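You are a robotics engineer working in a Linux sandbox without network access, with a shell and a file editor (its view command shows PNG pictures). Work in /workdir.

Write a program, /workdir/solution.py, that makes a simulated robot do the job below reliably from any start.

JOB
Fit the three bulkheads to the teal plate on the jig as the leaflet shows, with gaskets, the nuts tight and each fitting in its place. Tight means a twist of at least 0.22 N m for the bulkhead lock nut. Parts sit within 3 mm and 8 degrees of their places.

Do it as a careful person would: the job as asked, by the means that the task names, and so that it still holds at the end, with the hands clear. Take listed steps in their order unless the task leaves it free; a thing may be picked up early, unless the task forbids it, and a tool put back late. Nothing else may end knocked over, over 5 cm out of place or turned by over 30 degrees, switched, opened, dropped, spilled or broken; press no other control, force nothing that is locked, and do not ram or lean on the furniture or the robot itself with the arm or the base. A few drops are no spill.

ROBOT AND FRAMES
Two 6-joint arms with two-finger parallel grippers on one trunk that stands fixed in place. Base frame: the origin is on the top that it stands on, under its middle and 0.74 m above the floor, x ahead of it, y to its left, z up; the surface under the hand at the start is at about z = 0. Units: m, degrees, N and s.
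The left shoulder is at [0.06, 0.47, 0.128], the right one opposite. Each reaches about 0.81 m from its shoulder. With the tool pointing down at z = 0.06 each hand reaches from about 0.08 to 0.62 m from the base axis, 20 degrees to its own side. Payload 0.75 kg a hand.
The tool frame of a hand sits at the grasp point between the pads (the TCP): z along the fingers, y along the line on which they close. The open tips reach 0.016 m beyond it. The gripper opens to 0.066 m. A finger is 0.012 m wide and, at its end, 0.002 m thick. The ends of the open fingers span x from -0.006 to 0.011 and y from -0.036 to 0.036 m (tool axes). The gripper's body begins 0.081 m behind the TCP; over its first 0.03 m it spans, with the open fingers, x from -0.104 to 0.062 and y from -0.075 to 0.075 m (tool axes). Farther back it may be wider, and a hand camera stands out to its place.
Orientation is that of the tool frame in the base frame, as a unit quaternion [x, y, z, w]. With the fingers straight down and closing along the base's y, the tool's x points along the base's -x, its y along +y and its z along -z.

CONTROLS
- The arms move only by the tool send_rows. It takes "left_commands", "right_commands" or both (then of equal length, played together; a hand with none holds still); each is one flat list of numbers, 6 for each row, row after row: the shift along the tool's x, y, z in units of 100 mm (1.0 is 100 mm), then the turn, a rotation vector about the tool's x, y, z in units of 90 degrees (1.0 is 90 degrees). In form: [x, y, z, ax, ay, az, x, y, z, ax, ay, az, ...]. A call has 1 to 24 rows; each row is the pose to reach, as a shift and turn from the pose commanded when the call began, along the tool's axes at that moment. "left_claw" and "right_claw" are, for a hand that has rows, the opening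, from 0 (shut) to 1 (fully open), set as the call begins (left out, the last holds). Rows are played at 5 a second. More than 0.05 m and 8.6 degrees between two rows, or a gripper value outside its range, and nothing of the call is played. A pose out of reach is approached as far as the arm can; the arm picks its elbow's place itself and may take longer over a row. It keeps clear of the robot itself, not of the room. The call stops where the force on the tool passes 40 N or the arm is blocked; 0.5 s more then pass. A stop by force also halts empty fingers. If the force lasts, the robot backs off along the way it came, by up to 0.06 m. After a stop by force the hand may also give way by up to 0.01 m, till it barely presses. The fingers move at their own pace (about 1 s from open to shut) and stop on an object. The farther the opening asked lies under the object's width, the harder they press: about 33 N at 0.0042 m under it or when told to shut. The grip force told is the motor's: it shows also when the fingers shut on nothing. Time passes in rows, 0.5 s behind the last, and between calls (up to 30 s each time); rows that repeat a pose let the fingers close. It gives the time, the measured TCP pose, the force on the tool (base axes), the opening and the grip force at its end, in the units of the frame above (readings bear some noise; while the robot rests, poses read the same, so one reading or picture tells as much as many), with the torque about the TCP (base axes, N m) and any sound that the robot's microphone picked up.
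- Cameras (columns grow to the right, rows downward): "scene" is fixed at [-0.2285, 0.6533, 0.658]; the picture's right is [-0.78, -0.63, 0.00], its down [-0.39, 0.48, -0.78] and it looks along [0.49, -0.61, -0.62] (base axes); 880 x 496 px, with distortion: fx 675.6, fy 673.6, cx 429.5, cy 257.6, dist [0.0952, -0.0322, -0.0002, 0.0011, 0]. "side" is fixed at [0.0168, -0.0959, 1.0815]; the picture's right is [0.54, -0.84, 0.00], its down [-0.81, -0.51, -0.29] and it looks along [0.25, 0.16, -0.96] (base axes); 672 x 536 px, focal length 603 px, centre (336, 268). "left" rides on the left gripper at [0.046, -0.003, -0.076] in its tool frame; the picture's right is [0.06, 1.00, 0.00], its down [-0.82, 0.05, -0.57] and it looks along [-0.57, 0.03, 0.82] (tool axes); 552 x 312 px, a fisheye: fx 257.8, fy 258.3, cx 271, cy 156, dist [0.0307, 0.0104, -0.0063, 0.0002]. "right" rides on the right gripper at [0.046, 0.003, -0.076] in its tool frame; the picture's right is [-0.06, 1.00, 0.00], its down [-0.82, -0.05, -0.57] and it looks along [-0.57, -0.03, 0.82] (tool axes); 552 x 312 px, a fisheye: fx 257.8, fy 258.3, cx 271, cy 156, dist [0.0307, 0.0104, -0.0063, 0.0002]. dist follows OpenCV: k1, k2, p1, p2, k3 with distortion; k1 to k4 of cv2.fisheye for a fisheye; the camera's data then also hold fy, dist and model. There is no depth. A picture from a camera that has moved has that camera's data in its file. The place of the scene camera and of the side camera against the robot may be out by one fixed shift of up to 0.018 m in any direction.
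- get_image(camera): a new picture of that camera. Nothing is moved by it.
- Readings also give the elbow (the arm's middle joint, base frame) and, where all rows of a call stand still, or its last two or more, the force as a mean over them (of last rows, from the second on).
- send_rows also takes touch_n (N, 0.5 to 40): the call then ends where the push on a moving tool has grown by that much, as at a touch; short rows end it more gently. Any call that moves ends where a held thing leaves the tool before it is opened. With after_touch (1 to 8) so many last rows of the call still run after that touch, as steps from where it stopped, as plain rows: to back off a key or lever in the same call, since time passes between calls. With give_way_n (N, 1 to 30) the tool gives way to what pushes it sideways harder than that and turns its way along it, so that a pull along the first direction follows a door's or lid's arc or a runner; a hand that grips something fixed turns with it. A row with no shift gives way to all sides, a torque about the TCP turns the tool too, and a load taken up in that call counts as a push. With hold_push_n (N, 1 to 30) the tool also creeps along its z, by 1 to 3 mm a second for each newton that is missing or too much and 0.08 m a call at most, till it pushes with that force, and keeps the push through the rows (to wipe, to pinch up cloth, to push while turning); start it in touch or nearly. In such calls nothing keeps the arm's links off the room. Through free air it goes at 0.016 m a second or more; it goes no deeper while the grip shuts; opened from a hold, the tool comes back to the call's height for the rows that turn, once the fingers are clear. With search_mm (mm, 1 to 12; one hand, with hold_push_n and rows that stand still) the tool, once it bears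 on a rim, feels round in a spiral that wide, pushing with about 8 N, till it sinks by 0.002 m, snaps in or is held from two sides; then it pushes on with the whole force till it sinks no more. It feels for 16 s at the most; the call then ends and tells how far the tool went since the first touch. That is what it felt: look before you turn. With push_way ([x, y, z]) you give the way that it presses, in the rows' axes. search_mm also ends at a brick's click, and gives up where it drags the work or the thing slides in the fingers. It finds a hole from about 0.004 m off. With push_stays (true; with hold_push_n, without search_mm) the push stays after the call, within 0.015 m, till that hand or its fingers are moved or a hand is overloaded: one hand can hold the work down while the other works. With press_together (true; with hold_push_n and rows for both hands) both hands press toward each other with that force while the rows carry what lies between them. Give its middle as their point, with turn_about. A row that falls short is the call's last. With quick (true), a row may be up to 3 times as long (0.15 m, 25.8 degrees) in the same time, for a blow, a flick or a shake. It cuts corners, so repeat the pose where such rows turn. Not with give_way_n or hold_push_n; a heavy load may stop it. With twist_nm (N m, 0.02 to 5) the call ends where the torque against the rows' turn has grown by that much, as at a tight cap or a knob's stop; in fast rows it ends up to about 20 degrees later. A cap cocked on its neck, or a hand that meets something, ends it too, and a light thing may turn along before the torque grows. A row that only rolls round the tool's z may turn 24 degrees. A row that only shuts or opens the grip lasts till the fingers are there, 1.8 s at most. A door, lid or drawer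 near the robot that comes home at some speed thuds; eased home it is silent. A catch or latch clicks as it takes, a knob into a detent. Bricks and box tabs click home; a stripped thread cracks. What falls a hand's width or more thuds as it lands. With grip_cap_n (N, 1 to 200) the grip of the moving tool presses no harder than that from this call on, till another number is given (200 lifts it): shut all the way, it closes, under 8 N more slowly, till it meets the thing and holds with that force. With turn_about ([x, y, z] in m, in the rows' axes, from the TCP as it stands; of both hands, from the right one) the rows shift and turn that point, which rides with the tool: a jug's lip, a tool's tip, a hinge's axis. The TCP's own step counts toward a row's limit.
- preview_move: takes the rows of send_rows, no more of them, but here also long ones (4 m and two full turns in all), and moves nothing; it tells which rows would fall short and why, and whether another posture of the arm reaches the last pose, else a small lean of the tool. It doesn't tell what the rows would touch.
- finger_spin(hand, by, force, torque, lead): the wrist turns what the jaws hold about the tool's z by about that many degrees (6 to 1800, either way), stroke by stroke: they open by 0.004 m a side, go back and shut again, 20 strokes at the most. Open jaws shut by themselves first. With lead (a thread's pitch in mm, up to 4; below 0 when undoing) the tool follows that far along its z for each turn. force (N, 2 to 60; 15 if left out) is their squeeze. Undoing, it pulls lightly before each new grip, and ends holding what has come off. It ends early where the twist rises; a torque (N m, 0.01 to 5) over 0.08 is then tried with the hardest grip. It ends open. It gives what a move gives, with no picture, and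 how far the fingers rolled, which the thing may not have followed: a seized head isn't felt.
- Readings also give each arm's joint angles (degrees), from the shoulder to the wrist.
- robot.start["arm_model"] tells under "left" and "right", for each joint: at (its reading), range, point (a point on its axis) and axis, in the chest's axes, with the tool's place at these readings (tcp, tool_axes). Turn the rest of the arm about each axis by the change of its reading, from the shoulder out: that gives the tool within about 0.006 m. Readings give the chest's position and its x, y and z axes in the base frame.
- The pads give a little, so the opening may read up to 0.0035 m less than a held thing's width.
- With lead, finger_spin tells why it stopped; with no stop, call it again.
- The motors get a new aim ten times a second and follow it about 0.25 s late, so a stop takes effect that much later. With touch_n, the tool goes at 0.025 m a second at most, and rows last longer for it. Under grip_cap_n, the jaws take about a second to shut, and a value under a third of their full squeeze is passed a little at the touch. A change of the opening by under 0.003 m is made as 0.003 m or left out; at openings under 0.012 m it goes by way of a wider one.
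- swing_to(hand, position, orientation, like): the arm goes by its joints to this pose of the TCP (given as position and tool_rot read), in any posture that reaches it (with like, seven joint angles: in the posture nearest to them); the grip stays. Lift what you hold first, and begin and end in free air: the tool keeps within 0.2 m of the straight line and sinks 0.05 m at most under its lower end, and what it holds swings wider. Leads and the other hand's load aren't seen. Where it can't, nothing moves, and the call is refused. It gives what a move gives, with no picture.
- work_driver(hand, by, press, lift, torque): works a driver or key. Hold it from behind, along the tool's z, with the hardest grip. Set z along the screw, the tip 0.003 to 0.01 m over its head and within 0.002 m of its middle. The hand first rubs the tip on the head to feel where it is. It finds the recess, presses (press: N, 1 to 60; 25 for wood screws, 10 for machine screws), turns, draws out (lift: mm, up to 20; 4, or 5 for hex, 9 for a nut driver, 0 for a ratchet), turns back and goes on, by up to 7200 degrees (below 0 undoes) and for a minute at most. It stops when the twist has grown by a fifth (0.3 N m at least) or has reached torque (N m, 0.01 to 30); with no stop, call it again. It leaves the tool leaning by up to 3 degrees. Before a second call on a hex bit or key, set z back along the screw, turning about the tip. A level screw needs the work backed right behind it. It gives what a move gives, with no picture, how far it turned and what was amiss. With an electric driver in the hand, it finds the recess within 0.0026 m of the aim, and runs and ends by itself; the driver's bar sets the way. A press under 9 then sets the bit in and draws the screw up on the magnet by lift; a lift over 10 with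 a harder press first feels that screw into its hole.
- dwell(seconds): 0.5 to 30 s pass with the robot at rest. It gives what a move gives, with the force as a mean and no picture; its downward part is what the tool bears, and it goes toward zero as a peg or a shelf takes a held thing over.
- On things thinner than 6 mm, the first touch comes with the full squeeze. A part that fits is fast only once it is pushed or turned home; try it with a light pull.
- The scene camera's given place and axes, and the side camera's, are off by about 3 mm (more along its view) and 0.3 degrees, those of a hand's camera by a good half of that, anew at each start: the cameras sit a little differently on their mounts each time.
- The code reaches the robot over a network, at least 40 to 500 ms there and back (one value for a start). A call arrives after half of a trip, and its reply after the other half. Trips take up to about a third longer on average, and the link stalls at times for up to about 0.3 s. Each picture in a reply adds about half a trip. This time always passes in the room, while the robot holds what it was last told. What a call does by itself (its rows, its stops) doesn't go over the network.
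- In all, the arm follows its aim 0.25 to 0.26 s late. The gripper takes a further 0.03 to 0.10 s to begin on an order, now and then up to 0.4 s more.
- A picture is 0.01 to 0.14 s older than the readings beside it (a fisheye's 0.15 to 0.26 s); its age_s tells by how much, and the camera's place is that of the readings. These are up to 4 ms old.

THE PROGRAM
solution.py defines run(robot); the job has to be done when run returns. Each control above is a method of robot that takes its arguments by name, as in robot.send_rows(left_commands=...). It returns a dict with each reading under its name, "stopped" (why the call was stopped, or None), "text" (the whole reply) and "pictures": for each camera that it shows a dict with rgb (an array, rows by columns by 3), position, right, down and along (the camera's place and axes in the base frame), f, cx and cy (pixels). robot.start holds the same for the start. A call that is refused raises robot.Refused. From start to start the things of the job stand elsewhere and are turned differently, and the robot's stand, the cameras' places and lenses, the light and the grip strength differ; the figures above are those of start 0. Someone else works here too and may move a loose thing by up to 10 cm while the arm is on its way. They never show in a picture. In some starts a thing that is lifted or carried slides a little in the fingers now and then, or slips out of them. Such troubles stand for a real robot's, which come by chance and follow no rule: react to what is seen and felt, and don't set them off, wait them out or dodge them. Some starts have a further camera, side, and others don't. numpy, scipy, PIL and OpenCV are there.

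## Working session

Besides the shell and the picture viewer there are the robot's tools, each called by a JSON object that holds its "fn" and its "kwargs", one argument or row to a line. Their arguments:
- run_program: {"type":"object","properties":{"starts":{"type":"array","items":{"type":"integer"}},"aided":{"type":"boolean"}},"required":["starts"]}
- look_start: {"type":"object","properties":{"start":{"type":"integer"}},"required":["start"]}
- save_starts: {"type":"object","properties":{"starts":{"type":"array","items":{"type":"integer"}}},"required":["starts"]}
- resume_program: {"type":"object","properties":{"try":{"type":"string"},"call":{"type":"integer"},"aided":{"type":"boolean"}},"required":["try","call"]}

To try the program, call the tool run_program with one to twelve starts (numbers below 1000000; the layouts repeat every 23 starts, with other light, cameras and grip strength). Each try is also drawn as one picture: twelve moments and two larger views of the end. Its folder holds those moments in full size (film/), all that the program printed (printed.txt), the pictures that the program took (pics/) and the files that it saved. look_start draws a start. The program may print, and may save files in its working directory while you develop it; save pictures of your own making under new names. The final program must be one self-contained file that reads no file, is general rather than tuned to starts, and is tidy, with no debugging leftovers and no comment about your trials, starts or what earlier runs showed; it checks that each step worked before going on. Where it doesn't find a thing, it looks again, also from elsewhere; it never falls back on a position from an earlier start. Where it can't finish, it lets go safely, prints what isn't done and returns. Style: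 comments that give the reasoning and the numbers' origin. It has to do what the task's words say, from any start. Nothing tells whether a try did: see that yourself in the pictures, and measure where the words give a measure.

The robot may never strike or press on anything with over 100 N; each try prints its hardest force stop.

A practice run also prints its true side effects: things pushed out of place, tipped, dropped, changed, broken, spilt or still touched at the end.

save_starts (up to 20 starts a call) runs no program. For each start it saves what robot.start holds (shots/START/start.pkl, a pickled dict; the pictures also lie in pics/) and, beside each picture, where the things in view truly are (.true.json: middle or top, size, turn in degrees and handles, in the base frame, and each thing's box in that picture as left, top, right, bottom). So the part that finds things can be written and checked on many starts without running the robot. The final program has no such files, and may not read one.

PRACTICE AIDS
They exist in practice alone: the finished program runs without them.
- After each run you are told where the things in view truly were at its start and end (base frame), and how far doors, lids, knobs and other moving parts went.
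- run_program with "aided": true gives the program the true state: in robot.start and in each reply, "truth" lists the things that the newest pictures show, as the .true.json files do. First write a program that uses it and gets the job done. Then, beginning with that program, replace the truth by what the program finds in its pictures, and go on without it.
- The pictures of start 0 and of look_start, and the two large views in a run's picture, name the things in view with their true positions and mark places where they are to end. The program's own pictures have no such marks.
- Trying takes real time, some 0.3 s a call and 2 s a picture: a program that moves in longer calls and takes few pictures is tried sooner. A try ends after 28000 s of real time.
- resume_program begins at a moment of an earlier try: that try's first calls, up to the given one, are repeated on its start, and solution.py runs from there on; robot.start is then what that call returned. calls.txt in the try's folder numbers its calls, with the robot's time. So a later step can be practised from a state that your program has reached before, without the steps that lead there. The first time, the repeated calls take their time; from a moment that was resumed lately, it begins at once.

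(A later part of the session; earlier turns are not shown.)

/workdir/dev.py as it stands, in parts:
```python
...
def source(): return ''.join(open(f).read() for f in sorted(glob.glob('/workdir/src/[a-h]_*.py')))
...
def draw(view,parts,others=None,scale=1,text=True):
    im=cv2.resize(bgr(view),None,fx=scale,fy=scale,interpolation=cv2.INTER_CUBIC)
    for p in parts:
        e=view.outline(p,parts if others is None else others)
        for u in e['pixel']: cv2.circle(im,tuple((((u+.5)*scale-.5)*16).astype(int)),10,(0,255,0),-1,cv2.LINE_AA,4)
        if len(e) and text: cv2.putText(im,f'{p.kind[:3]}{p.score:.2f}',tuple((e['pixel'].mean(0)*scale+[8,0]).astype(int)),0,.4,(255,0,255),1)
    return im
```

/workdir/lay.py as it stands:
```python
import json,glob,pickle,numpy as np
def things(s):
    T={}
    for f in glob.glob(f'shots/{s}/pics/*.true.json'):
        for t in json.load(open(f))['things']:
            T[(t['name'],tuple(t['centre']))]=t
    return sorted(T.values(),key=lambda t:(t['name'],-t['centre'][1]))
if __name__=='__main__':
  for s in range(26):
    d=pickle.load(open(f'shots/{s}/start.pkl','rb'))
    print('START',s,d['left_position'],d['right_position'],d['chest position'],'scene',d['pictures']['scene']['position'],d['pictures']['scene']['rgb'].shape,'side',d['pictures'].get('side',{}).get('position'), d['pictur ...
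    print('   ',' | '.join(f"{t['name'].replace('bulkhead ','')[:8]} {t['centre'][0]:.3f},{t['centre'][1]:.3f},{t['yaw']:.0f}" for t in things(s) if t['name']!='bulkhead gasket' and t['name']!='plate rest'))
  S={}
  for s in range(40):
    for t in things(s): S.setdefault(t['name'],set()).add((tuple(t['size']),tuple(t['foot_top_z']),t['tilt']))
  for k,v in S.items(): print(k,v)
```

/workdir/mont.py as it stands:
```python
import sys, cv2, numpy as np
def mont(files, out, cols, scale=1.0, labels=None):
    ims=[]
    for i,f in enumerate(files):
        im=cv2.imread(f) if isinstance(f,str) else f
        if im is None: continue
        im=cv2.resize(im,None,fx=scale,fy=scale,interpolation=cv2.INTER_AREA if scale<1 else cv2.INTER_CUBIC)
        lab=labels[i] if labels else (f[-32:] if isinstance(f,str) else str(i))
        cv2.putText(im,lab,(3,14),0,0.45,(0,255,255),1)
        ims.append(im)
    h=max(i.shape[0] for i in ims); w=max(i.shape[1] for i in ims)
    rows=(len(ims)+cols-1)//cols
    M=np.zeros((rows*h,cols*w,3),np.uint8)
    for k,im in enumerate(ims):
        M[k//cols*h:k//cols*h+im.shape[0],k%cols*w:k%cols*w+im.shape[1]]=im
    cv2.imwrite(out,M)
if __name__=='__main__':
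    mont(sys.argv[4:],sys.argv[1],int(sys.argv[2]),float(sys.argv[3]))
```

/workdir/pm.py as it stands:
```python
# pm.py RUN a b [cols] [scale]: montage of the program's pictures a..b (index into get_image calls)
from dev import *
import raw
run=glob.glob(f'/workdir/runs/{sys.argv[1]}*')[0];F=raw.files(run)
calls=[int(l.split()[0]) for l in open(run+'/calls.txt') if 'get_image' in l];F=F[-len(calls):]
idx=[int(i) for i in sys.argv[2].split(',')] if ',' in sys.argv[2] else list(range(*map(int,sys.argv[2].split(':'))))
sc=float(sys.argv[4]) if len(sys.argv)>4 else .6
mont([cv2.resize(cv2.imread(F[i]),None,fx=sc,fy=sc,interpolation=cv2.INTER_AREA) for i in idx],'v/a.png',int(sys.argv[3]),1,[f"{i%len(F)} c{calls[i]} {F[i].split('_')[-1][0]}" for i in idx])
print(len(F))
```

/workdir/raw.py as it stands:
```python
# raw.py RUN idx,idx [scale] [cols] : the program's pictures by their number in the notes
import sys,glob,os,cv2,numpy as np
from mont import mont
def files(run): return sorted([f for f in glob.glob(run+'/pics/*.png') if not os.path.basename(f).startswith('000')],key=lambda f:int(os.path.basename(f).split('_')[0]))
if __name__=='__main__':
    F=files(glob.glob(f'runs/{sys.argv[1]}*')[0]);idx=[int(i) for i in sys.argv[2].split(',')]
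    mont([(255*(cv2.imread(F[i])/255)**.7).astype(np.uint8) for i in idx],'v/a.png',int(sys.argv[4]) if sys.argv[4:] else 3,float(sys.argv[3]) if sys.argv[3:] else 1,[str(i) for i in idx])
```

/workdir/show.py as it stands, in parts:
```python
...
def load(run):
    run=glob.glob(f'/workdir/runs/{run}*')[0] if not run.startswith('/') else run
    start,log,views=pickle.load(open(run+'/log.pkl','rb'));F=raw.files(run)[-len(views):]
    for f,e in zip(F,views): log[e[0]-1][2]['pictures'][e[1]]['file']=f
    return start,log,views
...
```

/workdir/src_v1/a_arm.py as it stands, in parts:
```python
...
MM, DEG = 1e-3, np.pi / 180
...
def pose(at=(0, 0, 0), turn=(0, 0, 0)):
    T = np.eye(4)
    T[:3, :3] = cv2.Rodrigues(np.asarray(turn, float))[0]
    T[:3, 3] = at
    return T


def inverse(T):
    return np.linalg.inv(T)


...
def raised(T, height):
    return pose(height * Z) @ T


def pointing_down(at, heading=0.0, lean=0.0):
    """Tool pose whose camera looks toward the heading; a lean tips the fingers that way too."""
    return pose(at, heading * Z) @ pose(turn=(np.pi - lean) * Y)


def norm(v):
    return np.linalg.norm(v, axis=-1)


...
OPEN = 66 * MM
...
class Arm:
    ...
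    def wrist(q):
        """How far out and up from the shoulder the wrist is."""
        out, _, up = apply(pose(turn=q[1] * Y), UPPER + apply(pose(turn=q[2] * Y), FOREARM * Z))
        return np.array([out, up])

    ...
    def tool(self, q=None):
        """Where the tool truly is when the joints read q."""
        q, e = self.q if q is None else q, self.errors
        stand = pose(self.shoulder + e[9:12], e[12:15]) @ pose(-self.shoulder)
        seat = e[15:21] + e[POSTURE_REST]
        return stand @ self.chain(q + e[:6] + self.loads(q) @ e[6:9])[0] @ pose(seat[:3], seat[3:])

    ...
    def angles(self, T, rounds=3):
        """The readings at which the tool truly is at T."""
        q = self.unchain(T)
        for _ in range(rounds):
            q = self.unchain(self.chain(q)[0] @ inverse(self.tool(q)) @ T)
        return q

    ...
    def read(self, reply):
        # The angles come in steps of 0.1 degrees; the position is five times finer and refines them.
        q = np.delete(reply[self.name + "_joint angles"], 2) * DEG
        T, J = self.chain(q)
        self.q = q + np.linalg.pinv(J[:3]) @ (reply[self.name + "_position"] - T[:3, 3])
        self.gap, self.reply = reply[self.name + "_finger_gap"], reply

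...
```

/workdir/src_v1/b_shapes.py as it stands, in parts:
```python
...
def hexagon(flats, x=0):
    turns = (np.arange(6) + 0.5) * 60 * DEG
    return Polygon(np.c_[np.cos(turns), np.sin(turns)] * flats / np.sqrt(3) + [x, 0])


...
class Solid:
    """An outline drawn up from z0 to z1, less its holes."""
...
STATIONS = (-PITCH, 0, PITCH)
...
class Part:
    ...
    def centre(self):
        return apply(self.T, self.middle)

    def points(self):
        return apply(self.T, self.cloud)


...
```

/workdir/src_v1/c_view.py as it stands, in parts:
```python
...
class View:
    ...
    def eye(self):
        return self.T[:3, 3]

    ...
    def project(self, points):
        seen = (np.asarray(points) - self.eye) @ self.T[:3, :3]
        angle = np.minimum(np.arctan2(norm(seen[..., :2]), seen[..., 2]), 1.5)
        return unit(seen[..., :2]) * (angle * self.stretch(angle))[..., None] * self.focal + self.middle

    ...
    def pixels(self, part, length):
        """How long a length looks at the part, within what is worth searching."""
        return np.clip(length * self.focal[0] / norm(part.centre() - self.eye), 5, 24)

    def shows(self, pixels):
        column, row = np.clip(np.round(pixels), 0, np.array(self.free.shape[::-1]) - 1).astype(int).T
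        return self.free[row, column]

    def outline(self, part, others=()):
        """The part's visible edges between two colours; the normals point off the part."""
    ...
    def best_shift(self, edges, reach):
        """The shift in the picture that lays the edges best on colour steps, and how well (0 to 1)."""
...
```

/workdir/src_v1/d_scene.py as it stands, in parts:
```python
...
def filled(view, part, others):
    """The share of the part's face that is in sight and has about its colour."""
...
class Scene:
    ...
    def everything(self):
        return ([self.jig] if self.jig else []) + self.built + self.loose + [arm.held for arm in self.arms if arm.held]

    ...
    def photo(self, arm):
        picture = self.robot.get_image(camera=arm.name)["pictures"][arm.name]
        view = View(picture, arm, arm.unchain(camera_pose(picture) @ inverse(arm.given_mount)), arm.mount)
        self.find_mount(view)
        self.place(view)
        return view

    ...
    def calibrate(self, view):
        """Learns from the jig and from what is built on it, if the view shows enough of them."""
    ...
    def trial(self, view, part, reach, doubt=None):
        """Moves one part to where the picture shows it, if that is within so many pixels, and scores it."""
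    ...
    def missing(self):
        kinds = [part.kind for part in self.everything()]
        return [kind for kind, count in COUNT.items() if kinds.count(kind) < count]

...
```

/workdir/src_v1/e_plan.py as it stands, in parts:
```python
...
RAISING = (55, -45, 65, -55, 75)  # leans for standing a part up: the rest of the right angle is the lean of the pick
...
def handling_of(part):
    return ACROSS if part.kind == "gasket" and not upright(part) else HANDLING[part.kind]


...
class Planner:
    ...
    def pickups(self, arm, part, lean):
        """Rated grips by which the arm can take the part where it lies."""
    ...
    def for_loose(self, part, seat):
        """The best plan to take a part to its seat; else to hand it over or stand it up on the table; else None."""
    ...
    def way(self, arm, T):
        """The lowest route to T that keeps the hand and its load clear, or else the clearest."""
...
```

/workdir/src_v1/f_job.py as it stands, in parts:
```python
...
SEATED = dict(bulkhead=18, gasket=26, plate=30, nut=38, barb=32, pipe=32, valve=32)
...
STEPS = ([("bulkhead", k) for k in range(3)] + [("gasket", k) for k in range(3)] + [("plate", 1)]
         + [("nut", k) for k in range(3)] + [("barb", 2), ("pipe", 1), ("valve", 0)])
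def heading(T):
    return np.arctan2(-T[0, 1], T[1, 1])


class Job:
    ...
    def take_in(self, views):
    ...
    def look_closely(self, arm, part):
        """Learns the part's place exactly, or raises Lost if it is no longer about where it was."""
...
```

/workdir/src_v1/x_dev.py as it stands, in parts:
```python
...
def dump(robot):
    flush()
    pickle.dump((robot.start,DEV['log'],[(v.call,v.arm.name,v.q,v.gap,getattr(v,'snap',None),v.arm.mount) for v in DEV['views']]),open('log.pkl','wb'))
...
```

```bash
cd /workdir && cat > off.py <<'EOF'
# offline scene from the pictures of a run without a log
from dev import *
import raw,json
exec(source())
VERB=[False]
def note(*a):
    if VERB[0]: print(*a)
class Off:
    def __init__(s,run):
        s.run=glob.glob(f'/workdir/runs/{run}*')[0];n=int(s.run.split('start')[-1])
        s.start=pickle.load(open(f'/workdir/shots/{n}/start.pkl','rb'))
        s.calls=[int(l.split()[0]) for l in open(s.run+'/calls.txt') if 'get_image' in l];s.F=raw.files(s.run)[-len(s.calls):]
        s.job=Job(s);s.S=s.job.scene;s.P=s.job.planner
    def get_image(s,camera):
        f=s.F[s.i];d=json.load(open(f[:-3]+'json'));d={k:np.array(v) if isinstance(v,list) else v for k,v in d.items()};d['rgb']=cv2.imread(f)[...,::-1].copy();return dict(pictures={camera:d})
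    def view(s,i,gap=OPEN):
        s.i=i;arm=s.job.arms['right' in os.path.basename(s.F[i])];arm.gap=gap;v=s.S.photo(arm);arm.q=v.q;return v
    def begin(s): s.job.take_in([s.view(i) for i in range(18)])
    def build(s,n):
        S=s.S
        for kind,k in STEPS[:n]:
            p=Part(kind,np.eye(4));p.seat=pose([STATIONS[k]*MM,0,SEATED[kind]*MM]);p.T=S.jig.T@p.seat;S.built.append(p)
            if kind=='bulkhead': S.jig.solids=S.jig.solids+[Solid('black',18,18.1,hexagon(46,STATIONS[k]))]
        S.loose=[p for p in S.loose if sum(q.kind==p.kind for q in S.built)==0]
import os
def say(p): return f"{p.kind} {p.centre().round(4).tolist()} tilt {np.arccos(np.clip(p.T[2,2],-1,1))/DEG:.0f} toward {np.arctan2(p.T[1,2],p.T[0,2])/DEG:.0f} score {p.score:.2f} perched {p.perched}"
EOF
python pm.py 040_start1016 44:80 6 0.45
```

```text
188
```

View /workdir/v/a.png

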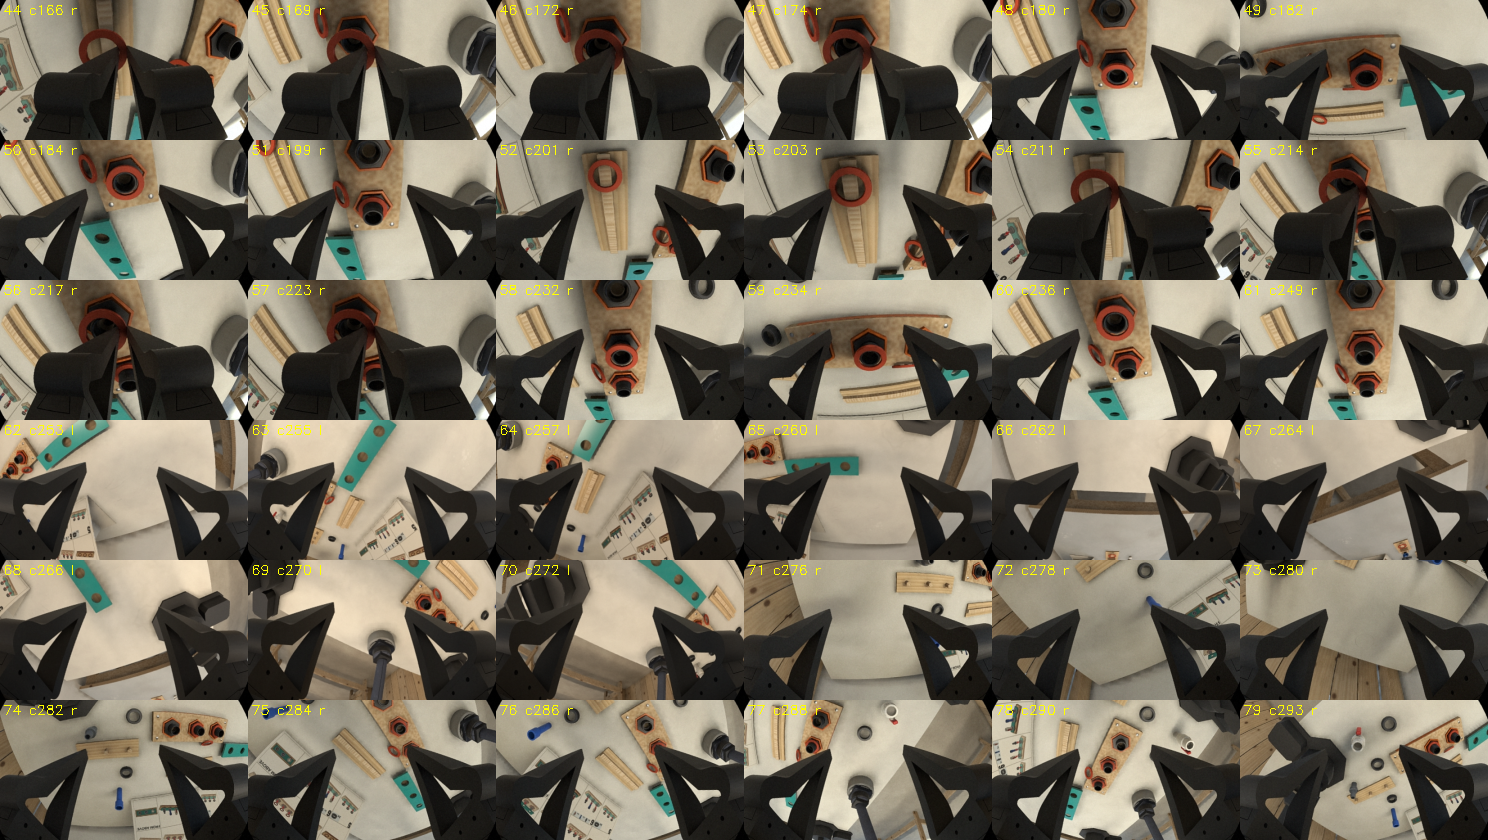

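```bash
cd /workdir && cat > t50.py <<'EOF'
from off import *
o=Off('040_start1016');o.begin();S,P=o.S,o.P;o.build(5);S.loose=[p for p in S.loose if p.kind!='gasket']
print([c for c in o.calls[34:46]])
t=time.time();views=[o.view(i) for i in range(62,80)];o.job.take_in(views);print(time.time()-t)
for p in S.loose:
    if p.kind=='gasket':
        print(say(p));pl=P.for_loose(p,S.jig.T@pose([.085,0,.026]));print(pl and (pl.rating,pl.arm.name,pl.seats))
        for arm in o.job.arms:
            for lean in handling_of(p).leans: print(arm.name,lean,[round(r,2) for r,g in P.pickups(arm,p,lean)])
        pickle.dump((p.T,p.perched),open('/tmp/g1016.pkl','wb'))
ims=[]
for i in (48,50,51,53,58,75):
    v=o.view(i);S.calibrate(v);ims.append(draw(v,[p for p in S.loose if p.kind=='gasket'],S.everything(),1))
mont(ims,'v/a.png',3,1,list('abcdef'))
EOF
python t50.py
```

```text
[128, 131, 140, 143, 145, 150, 155, 157, 159, 161, 166, 169]
9.122823476791382
gasket [0.2561, -0.0344, 0.0167] tilt 46 toward 2 score 0.84 perched True
None
left 30 []
left -30 []
left 15 []
left -15 []
left 0 []
left -40 []
right 30 []
right -30 []
right 15 []
right -15 []
right 0 []
right -40 []
```

View /workdir/v/a.png

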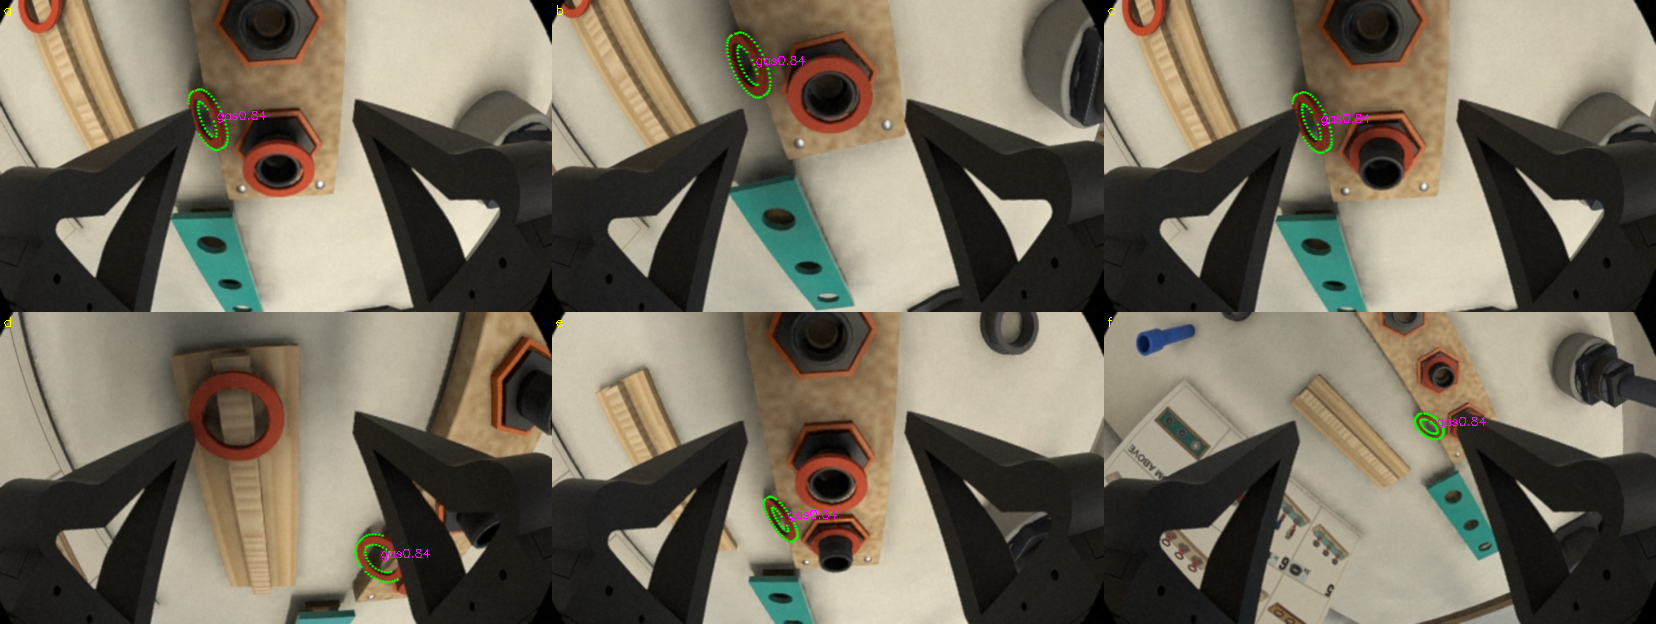

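```bash
cd /workdir && python pm.py 040_start1014 116:146 6 0.45
```

```text
251
```

View /workdir/v/a.png

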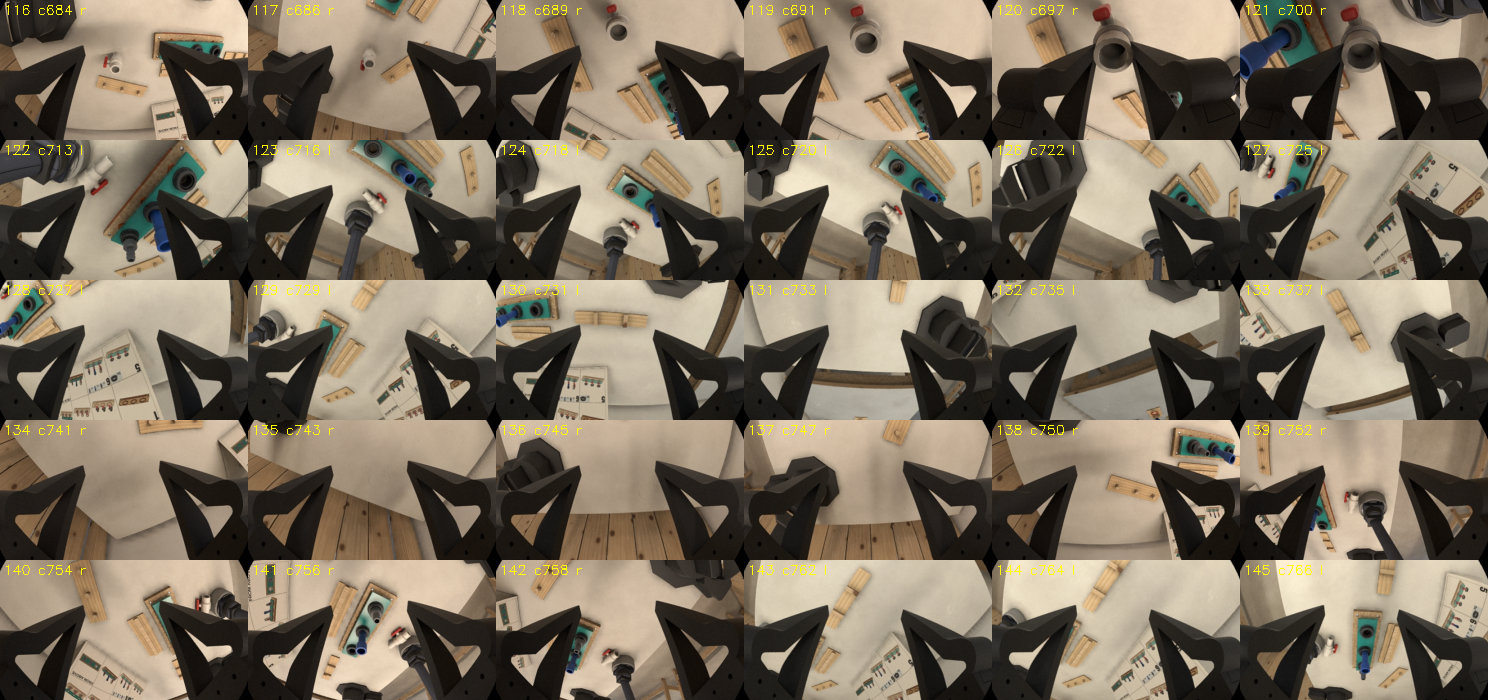

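```bash
cd /workdir && sed -n 684,716p runs/040_start1014/calls.txt | tr '\n' ';'; cat > t51.py <<'EOF'
from off import *
o=Off('040_start1014');o.begin();S,P=o.S,o.P;o.build(12)
print([say(p) for p in S.loose]);S.loose=[]
for i in range(113,124):
    v=o.view(i);T=v.arm.tool();print(i,o.calls[i],v.arm.name,T[:3,3].round(4).tolist(),'heading',heading(T)/DEG,'lean',np.arccos(-T[2,2])/DEG,'stretch',norm(v.arm.wrist(v.q)),v.q/DEG)
views=[o.view(i) for i in range(122,143)];o.job.take_in(views)
seat=S.jig.T@pose([-.085,0,.032],-90*DEG*Z)
for p in S.loose:
    print(say(p),p.T[:3,3],p.T[:3,0]);t=time.time();pl=P.for_loose(p,seat);print(time.time()-t,pl and (pl.rating,pl.arm.name,pl.seats))
    for arm in o.job.arms:
        for lean in RAISING+(90,-90,75,-75,105,-105): print(arm.name,lean,[round(r,2) for r,g in P.pickups(arm,p,lean)],end='; ')
    pickle.dump((p.T,p.perched),open('/tmp/v1014.pkl','wb'))
ims=[]
for i in (119,120,121,122,123,141):
    v=o.view(i);S.calibrate(v);ims.append(draw(v,S.loose if i>121 else [],S.everything(),1))
mont(ims,'v/a.png',3,1,list('abcdef'))
EOF
python t51.py
```

```text
684 1236.0 s get_image;685 1240.6 s send_rows;686 1240.7 s get_image;687 1245.9 s send_rows;688 1249.8 s send_rows;689 1249.9 s get_image;690 1252.2 s send_rows;691 1252.3 s get_image;692 1253.8 s send_rows;693 1255.2 s send_rows;694 1257.0 s send_rows;695 1259.0 s send_rows;696 1261.0 s send_rows;697 1261.1 s get_image;698 1262.6 s send_rows;699 1267.4 s send_rows;700 1267.5 s get_image;701 1269.4 s send_rows;702 1270.6 s send_rows;703 1271.8 s send_rows;704 1273.0 s send_rows;705 1274.2 s send_rows;706 1275.8 s send_rows;707 1277.9 s send_rows;708 1279.3 s send_rows;709 1282.9 s send_rows;710 1286.4 s send_rows;711 1289.9 s send_rows;712 1293.1 s send_rows;713 1293.2 s get_image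;714 1299.2 s send_rows;715 1302.0 s send_rows;716 1302.1 s get_image;['valve [0.2277, -0.2717, 0.0429] tilt 0 toward 158 score 0.85 perched False']
113 670 right [0.1786, -0.0477, 0.1717] heading 59.837827716348954 lean 0.3134055287824235 stretch 0.5021394130478324 [74.58 16.17 79.28  0.99 82.46 11.8 ]
114 672 right [0.2309, -0.2583, 0.1512] heading 62.199011387726884 lean 0.348615393798352 stretch 0.35355923799613387 [ 51.58 -14.03 119.83   0.46  72.26 -13.49]
115 674 right [0.2316, -0.2599, 0.1127] heading 64.65433188769728 lean 1.3258823076290633 stretch 0.33092687694098644 [ 51.94 -11.3  125.02  -0.58  64.72 -15.14]
116 684 right [0.0991, -0.2393, 0.2643] heading 0.17834016749600387 lean 0.7674826647619044 stretch 0.4093322183799365 [ 80.34 -23.64 106.23   1.2   94.57  77.31]
117 686 right [0.181, -0.1607, 0.2597] heading -60.28601412934996 lean 0.39608556172692755 stretch 0.47083217195546573 [ 68.87  -4.62  89.23   0.99  93.55 126.27]
118 689 right [0.2301, -0.2599, 0.1511] heading 61.448272769517615 lean 0.5314784795219004 stretch 0.3526771099362503 [ 51.5  -14.22 120.04   0.43  72.44 -12.81]
119 691 right [0.2306, -0.2595, 0.1143] heading 61.55934648082111 lean 0.4751009255125628 stretch 0.3307966077405698 [ 51.11 -11.66 125.05   0.99  64.78 -13.51]
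120 697 right [0.2311, -0.2582, 0.1158] heading 61.57500483132019 lean 1.1174166959662288 stretch 0.3285305681570876 [ 51.22 -12.51 125.56   0.96  63.65 -13.4 ]
121 700 right [0.1059, 0.0355, 0.1129] heading 76.12715724440078 lean 1.980732487172895 stretch 0.5449911191050796 [84.71 33.48 63.03  2.04 82.86  5.51]
122 713 left [0.1036, 0.0294, 0.1534] heading -59.804188835412575 lean 0.34520114381158024 stretch 0.4949595138479141 [84.22 17.27 81.67 -1.59 81.08 26.13]
123 716 left [0.1799, 0.0787, 0.2673] heading -149.9328319744149 lean 0.9739096074413724 stretch 0.5274495086652984 [ 72.59  10.03  70.18  -1.76  98.89 -75.47]
valve [0.0737, -0.0216, 0.0109] tilt 96 toward -107 score 0.61 perched False [0.08 0.02 0.02] [ 0.91 -0.24 -0.34]
0.6000559329986572 None
left 55 []; left -45 []; left 65 []; left -55 []; left 75 []; left 90 []; left -90 []; left 75 []; left -75 []; left 105 []; left -105 []; right 55 []; right -45 []; right 65 []; right -55 []; right 75 []; right 90 []; right -90 []; right 75 []; right -75 []; right 105 []; right -105 []; 
```

View /workdir/v/a.png

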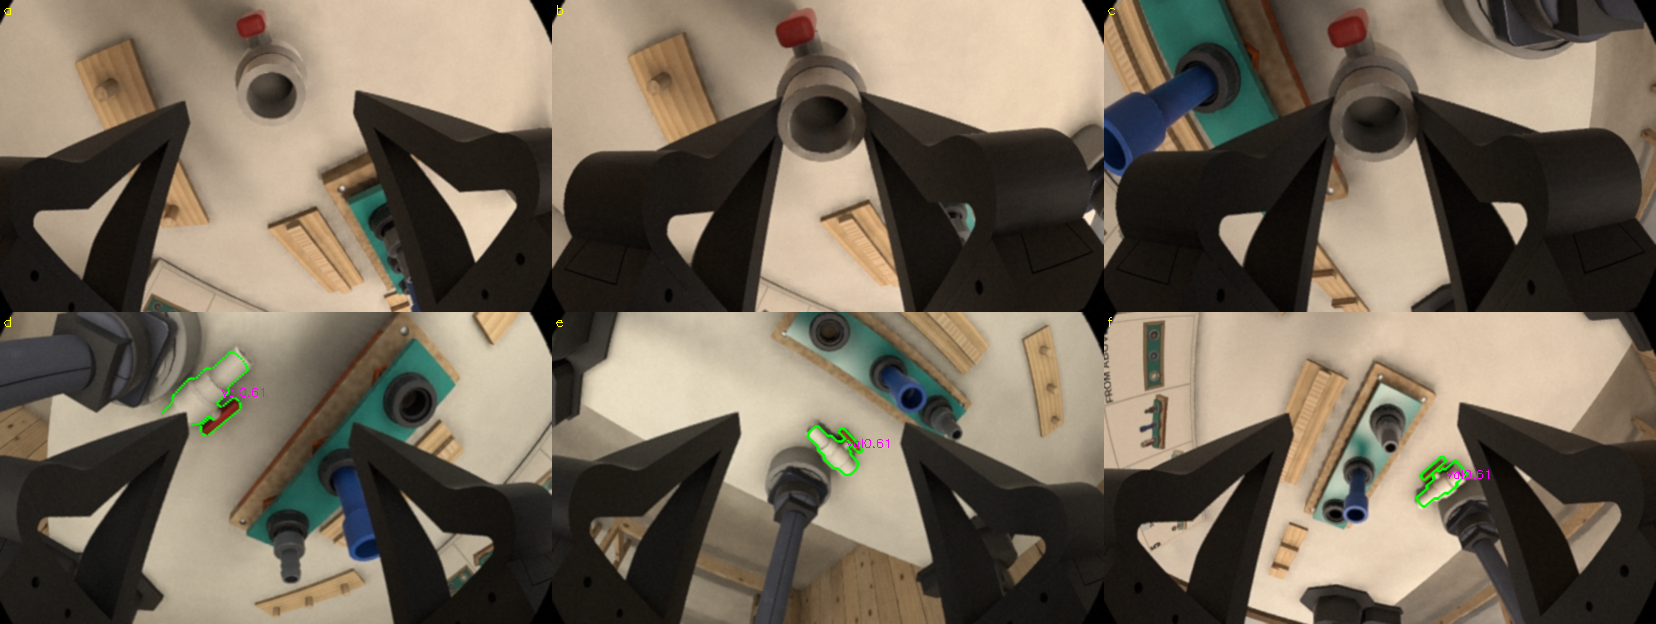

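```bash
cd /workdir && cat > t52.py <<'EOF'
from off import *
o=Off('040_start1021');o.begin();S,P=o.S,o.P;o.build(12)
for p in S.loose: print(say(p),p.T[:3,3],p.T[:3,0])
seat=S.jig.T@pose([-.085,0,.032],-90*DEG*Z)
p=S.loose[0];pl=P.for_loose(p,seat);print(pl.rating,pl.arm.name,pl.seats,pl.goal,pl.grip);ims=[]
for i in range(146,150):
    v=o.view(i);T=v.arm.tool();print(i,o.calls[i],v.arm.name,T[:3,3].round(4).tolist(),'heading',heading(T)/DEG,'lean',np.arccos(-T[2,2])/DEG,'stretch',norm(v.arm.wrist(v.q)),v.q/DEG)
    if i>147:
        o.i=i;o.job.look_closely(v.arm,p);print(say(p),p.T[:3,3],p.T[:3,0]);v=o.view(i);ims.append(draw(v,S.loose,S.everything(),1.4))
arm=v.arm;G=p.T@pl.grip;print(G,arm.angles(G)/DEG,(inverse(p.T)@arm.tool()))
r=P.way(arm,pointing_down([.3,-.3,.26],0))
for leg in r: print(np.array(leg)/DEG)
mont(ims,'v/a.png',2,1,list('ab'))
EOF
python t52.py; python -c "
import pickle;s=pickle.load(open('/workdir/shots/1021/start.pkl','rb'));print([(j['range']) for j in s['arm_model']['right']['joints']] if isinstance(s['arm_model']['right'],dict) and 'joints' in s['arm_model']['right'] else s['arm_model']['right'])"
```

```text
{'at': [61.66, 24.79, 0.0, 57.6, 0.02, 98.51, 61.51], 'range': [[-175.0, 175.0], [-104.0, 70.0], [0.0, 0.0], [2.0, 178.0], [-175.0, 175.0], [-105.0, 126.0], [-175.0, 175.0]], 'point': [[0.06, -0.47, -0.048], [0.06, -0.47, 0.0], [0.06, -0.47, 0.0], [0.1454, -0.3117, 0.2474], [0.2395, -0.1372, 0.274], [0.2865, -0.05, 0.2872], [0.2857, -0.0514, 0.1825]], 'axis': [[0.0, 0.0, 1.0], [-0.8801, 0.4747, 0.0], [0.0, 0.0, 0.0], [-0.8801, 0.4747, 0.0], [0.4705, 0.8724, 0.1326], [-0.8802, 0.4747, 0.0003], [-0.0077, -0.0136, -0.9999]], 'slides': [False, False, False, False, False, False, False], 'tcp': [0.2851, -0.0527, 0.0875], 'tool_axes': [[-1.0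, -0.0019, 0.0069], [-0.0019, 0.9999, -0.0136], [-0.0069, -0.0136, -0.9999]]}Traceback (most recent call last):
  File "/workdir/t52.py", line 5, in <module>
    p=S.loose[0];pl=P.for_loose(p,seat);print(pl.rating,pl.arm.name,pl.seats,pl.goal,pl.grip);ims=[]
      ~~~~~~~^^^
IndexError: list index out of range
```

View /workdir/v/a.png

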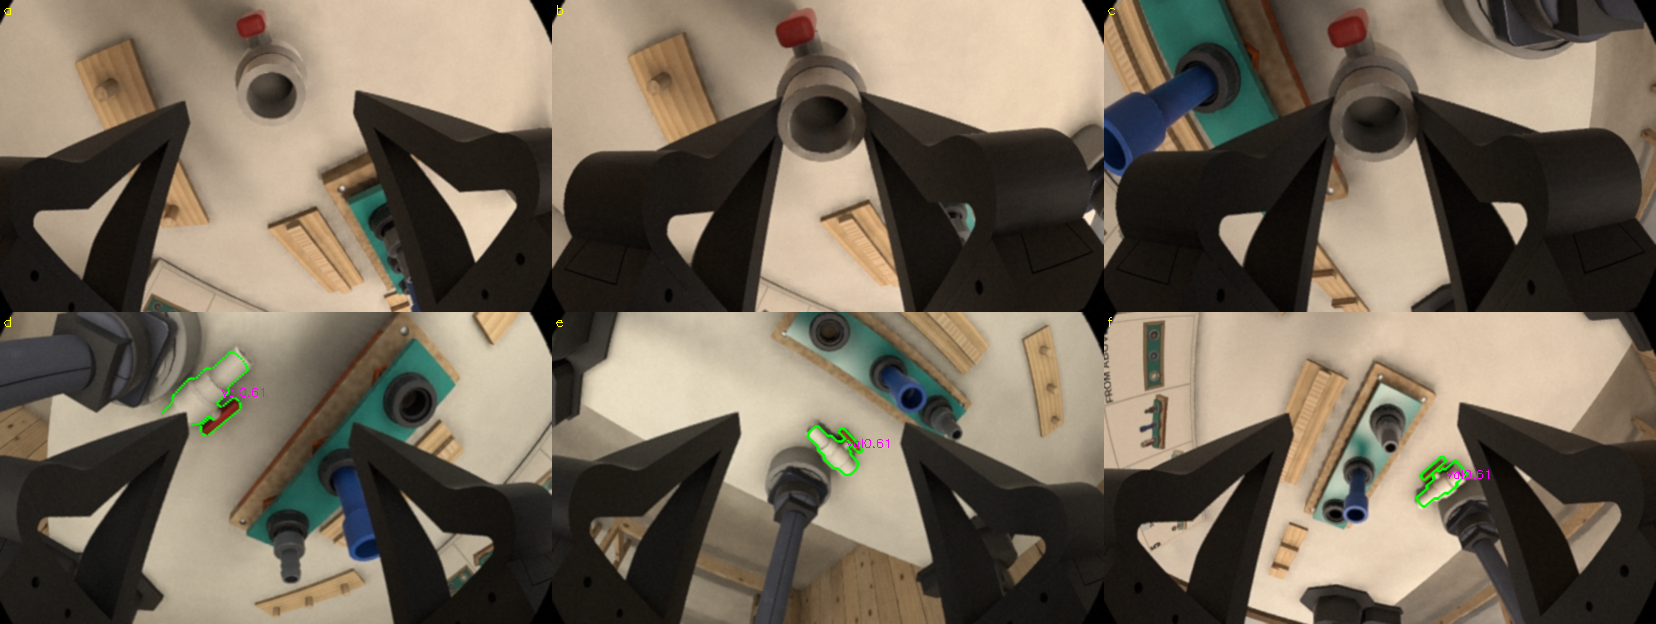

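```bash
cd /workdir && python - <<'EOF'
s=open('t52.py').read()
s=s.replace("o.build(12)\n","print(o.calls[:60],S.missing())\nfor a in (18,36):\n    if S.missing(): o.job.take_in([o.view(i) for i in range(a,a+18)]);print(a,S.missing())\no.build(12)\n")
open('t52.py','w').write(s)
EOF
python t52.py
```

```text
[6, 8, 10, 12, 14, 16, 18, 21, 24, 28, 30, 32, 34, 36, 38, 40, 42, 44, 48, 50, 52, 54, 56, 58, 60, 62, 66, 70, 72, 74, 76, 78, 80, 82, 84, 87, 92, 94, 98, 101, 104, 107, 120, 122, 124, 128, 131, 134, 145, 147, 149, 153, 156, 161, 165, 167, 177, 179, 181, 186] ['valve']
18 []
valve [0.16, -0.297, 0.0301] tilt 86 toward 0 score 0.61 perched False [ 0.12 -0.3   0.03] [ 0.08  0.   -1.  ]
0.41861575458787703 right False [[-0.5  -0.87  0.    0.1 ]
 [ 0.87 -0.5   0.    0.04]
 [ 0.    0.    1.    0.  ]
 [ 0.    0.    0.    1.  ]] [[-0.57  0.    0.82 -0.01]
 [ 0.    1.    0.    0.  ]
 [-0.82  0.   -0.57  0.09]
 [ 0.    0.    0.    1.  ]]
146 795 left [0.2158, 0.0534, 0.1524] heading -74.53754509316458 lean 0.7891544094656798 stretch 0.4986591820707529 [69.93 17.69 80.44  1.76 81.91 -4.98]
147 811 left [0.1895, 0.0999, 0.1714] heading -60.13451003263634 lean 0.6105887605282282 stretch 0.4621853193683053 [71.28  7.09 91.8   1.49 81.18 10.8 ]
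148 815 right [0.2414, -0.2961, 0.1118] heading 0.4332425324570526 lean 30.702862963439692 stretch 0.36404097301939126 [ 31.15   1.83 117.37  15.39  91.01  29.23]
valve [0.1602, -0.2953, 0.0236] tilt 96 toward 3 score 0.50 perched False [ 0.12 -0.3   0.04] [-0.1  -0.01 -0.99]
149 817 right [0.2311, -0.2923, 0.0686] heading 3.2254107659257096 lean 38.00538378268992 stretch 0.35740200522238685 [ 31.65  10.39 118.93  17.41  88.59  24.29]
valve [0.1634, -0.2955, 0.0285] tilt 92 toward 3 score 0.47 perched False [ 0.12 -0.3   0.04] [-0.03 -0.01 -1.  ]
[[-0.8  -0.04 -0.6   0.21]
 [-0.03  1.   -0.03 -0.29]
 [ 0.6  -0.01 -0.8   0.04]
 [ 0.    0.    0.    1.  ]] [ 34.21  10.26 125.4   18.32  80.9   25.33] [[-0.59 -0.02  0.81 -0.03]
 [-0.02  1.    0.01 -0.  ]
 [-0.81 -0.01 -0.59  0.11]
 [ 0.    0.    0.    1.  ]]
[[ 31.65   8.99 118.18  17.41  90.74  24.29]]
[[ 31.65   7.33 117.94  17.41  92.64  24.29]
 [ 31.65   4.27 117.24  17.41  96.4   24.29]
 [ 31.65   0.49 115.83  17.41 101.59  24.29]
 [ 31.65  -3.33 113.52  17.41 107.71  24.29]
 [ 31.65  -6.65 110.37  17.41 114.19  24.29]
 [ 31.65  -9.18 106.65  17.41 120.44  24.29]
 [ 31.65 -10.83 102.87  17.41 125.87  24.29]
 [ 31.65 -11.73  99.71  17.41 129.92  24.29]
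 [ 31.65 -12.08  97.96  17.41 132.03  24.29]
 [ 31.81 -12.08  97.96  16.53 130.32  24.96]
 [ 32.11 -12.08  97.96  14.85 127.01  26.25]
 [ 32.53 -12.08  97.96  12.58 122.57  27.98]
 [ 33.   -12.08  97.96   9.96 117.44  29.99]
 [ 33.5  -12.08  97.96   7.23 112.09  32.08]
 [ 33.98 -12.08  97.96   4.62 106.96  34.08]
 [ 34.39 -12.08  97.96   2.35 102.51  35.82]
 [ 34.7  -12.08  97.96   0.66  99.21  37.11]
 [ 34.86 -12.08  97.96  -0.21  97.49  37.78]]
[]
```

View /workdir/v/a.png

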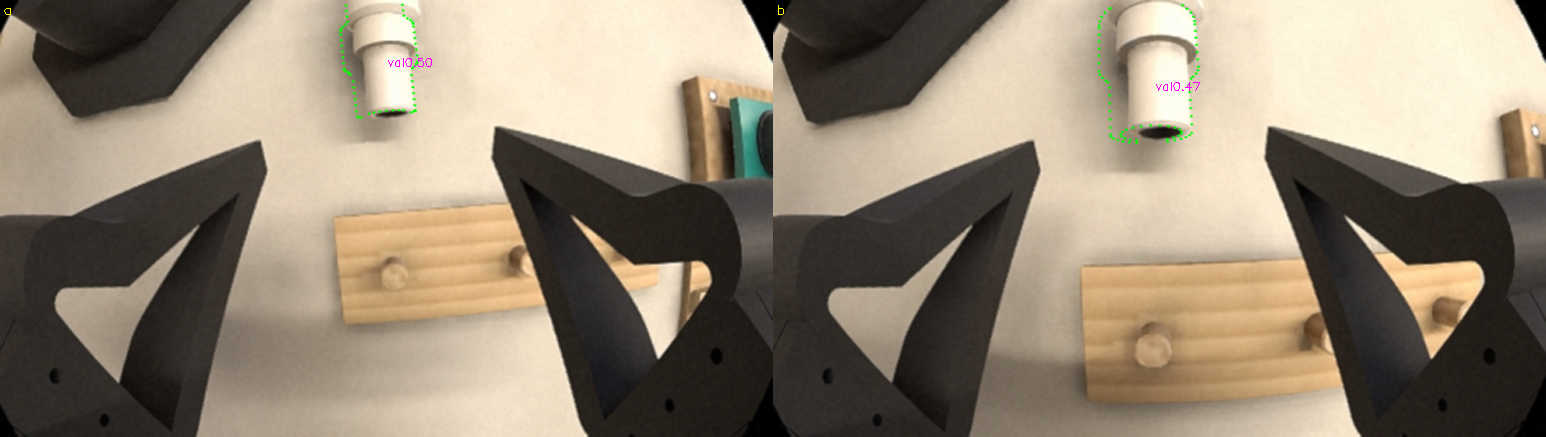

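```bash
cd /workdir && cat > t53.py <<'EOF'
from off import *
o=Off('040_start1021');o.begin();S,P=o.S,o.P
o.job.take_in([o.view(i) for i in range(18,36)]);o.build(12);S.loose=[];S.built=[]
def lying(h,spin=0,c=(.152,-.294)):
    p=Part('valve',pose(turn=h*DEG*Z)@pose(turn=90*DEG*Y)@pose(turn=spin*DEG*Z));p.T=raised(p.T,-p.points()[:,2].min());p.T=pose(np.r_[np.array(c)-p.centre()[:2],0])@p.T;return p
ims=[];lab=[]
for i in list(range(9,18))+list(range(27,36))+[148,149]:
    v=o.view(i);S.calibrate(v);p=lying(0)
    if v.shows(v.project(p.points())).mean()>.4:
        r=[]
        for h in (0,180):
            p=lying(h);rt=v.best_shift(v.outline(p),v.pixels(p,12*MM))[1];S.trial(v,p,v.pixels(p,12*MM));r+=[f"{rt:.2f} {p.score:.2f} f{filled(v,p,[]):.2f} {(p.centre()*1e3).round()}"]
            im=draw(v,[p],None,2,False);c=(v.project(lying(0).centre())*2).astype(int);im=cv2.copyMakeBorder(im,130,130,130,130,0)[c[1]:c[1]+260,c[0]:c[0]+260];ims.append(im);lab.append(f"{i} {h} {p.score:.2f}")
        print(i,f"d{norm(p.centre()-v.eye):.2f}",*r,sep=' | ')
mont(ims,'v/a.png',6,1,lab)
EOF
python t53.py; awk '{t=$2; if (NR>1 && $4=="swing_to") print prev2, "|", prev, "|", $0; prev2=prev; prev=$0}' runs/040_start1018/calls.txt
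```

```text
16 | d0.37 | 0.74 0.45 f0.98 [ 158. -291.   23.] | 0.83 0.65 f0.98 [ 156. -295.   21.]
17 | d0.41 | 0.57 0.55 f0.88 [ 138. -291.   26.] | 0.83 0.80 f0.88 [ 157. -288.   23.]
29 | d0.31 | 0.79 0.58 f0.99 [ 161. -296.   29.] | 0.89 0.52 f1.00 [ 161. -292.   27.]
33 | d0.33 | 0.72 0.53 f0.94 [ 156. -295.   22.] | 0.84 0.59 f0.97 [ 161. -292.   27.]
35 | d0.37 | 0.65 0.45 f0.94 [ 164. -296.   24.] | 0.82 0.59 f1.00 [ 165. -292.   24.]
148 | d0.19 | 0.76 0.51 f0.91 [ 161. -295.   23.] | 0.88 0.58 f0.99 [ 160. -292.   30.]
149 | d0.15 | 0.67 0.36 f0.91 [ 162. -294.   24.] | 0.89 0.44 f0.96 [ 159. -291.   29.]
1 1.1 s swing_to | 2 5.4 s send_rows | 3 6.2 s swing_to
249 393.8 s send_rows | 250 395.0 s send_rows | 251 395.8 s swing_to
353 553.4 s send_rows | 354 555.2 s send_rows | 355 556.0 s swing_to
462 752.1 s send_rows | 463 754.0 s send_rows | 464 754.8 s swing_to
620 1015.9 s send_rows | 621 1017.5 s send_rows | 622 1018.3 s swing_to
707 1187.7 s send_rows | 708 1189.1 s send_rows | 709 1189.9 s swing_to
```

View /workdir/v/a.png

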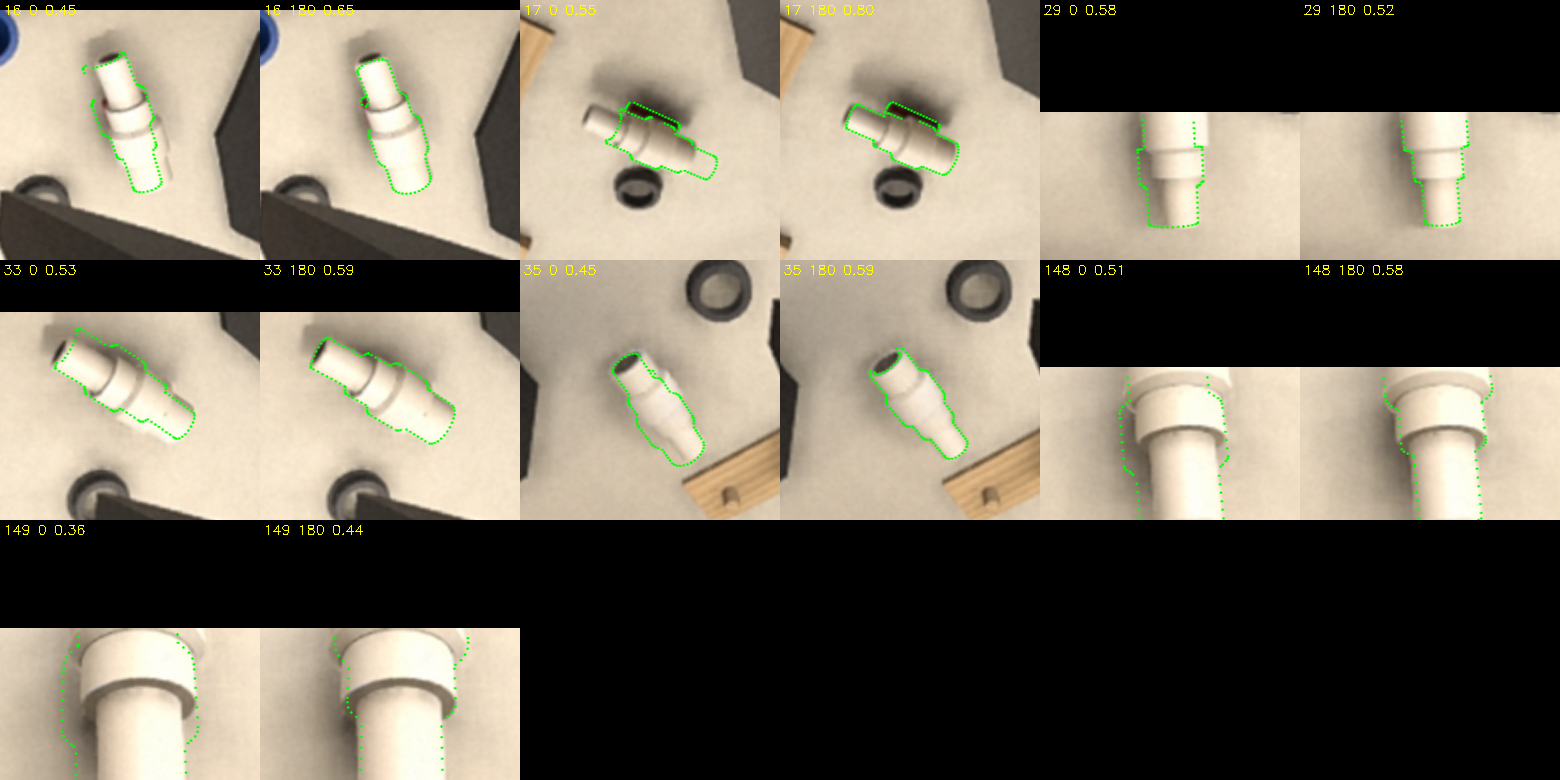

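```bash
cd /workdir && python - <<'EOF'
calls=[int(l.split()[0]) for l in open('runs/040_start1018/calls.txt') if 'get_image' in l]
idx=[]
for c in (250,354,463,621,708):
    k=max(i for i,x in enumerate(calls) if x<c);idx+=[k-2,k-1,k,k+1,k+2]
import os;os.system('python pm.py 040_start1018 '+','.join(map(str,idx))+' 5 0.55')
EOF
for c in 250 354; do sed -n $((c-14)),$((c+3))p runs/040_start1018/calls.txt | tr '\n' ';'; echo; done
```

```text
119
236 378.4 s send_rows;237 378.4 s get_image;238 380.1 s send_rows;239 381.2 s send_rows;240 382.4 s send_rows;241 383.6 s send_rows;242 384.7 s send_rows;243 385.9 s send_rows;244 387.1 s send_rows;245 388.2 s send_rows;246 389.4 s send_rows;247 390.6 s send_rows;248 391.8 s send_rows;249 393.8 s send_rows;250 395.0 s send_rows;251 395.8 s swing_to;252 397.9 s send_rows;253 397.9 s get_image;
340 531.7 s send_rows;341 532.9 s send_rows;342 534.0 s send_rows;343 535.4 s send_rows;344 536.8 s send_rows;345 538.1 s send_rows;346 538.2 s get_image;347 539.4 s send_rows;348 539.5 s get_image;349 540.9 s send_rows;350 542.1 s send_rows;351 543.3 s send_rows;352 552.0 s send_rows;353 553.4 s send_rows;354 555.2 s send_rows;355 556.0 s swing_to;356 558.7 s send_rows;357 558.8 s get_image;
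```

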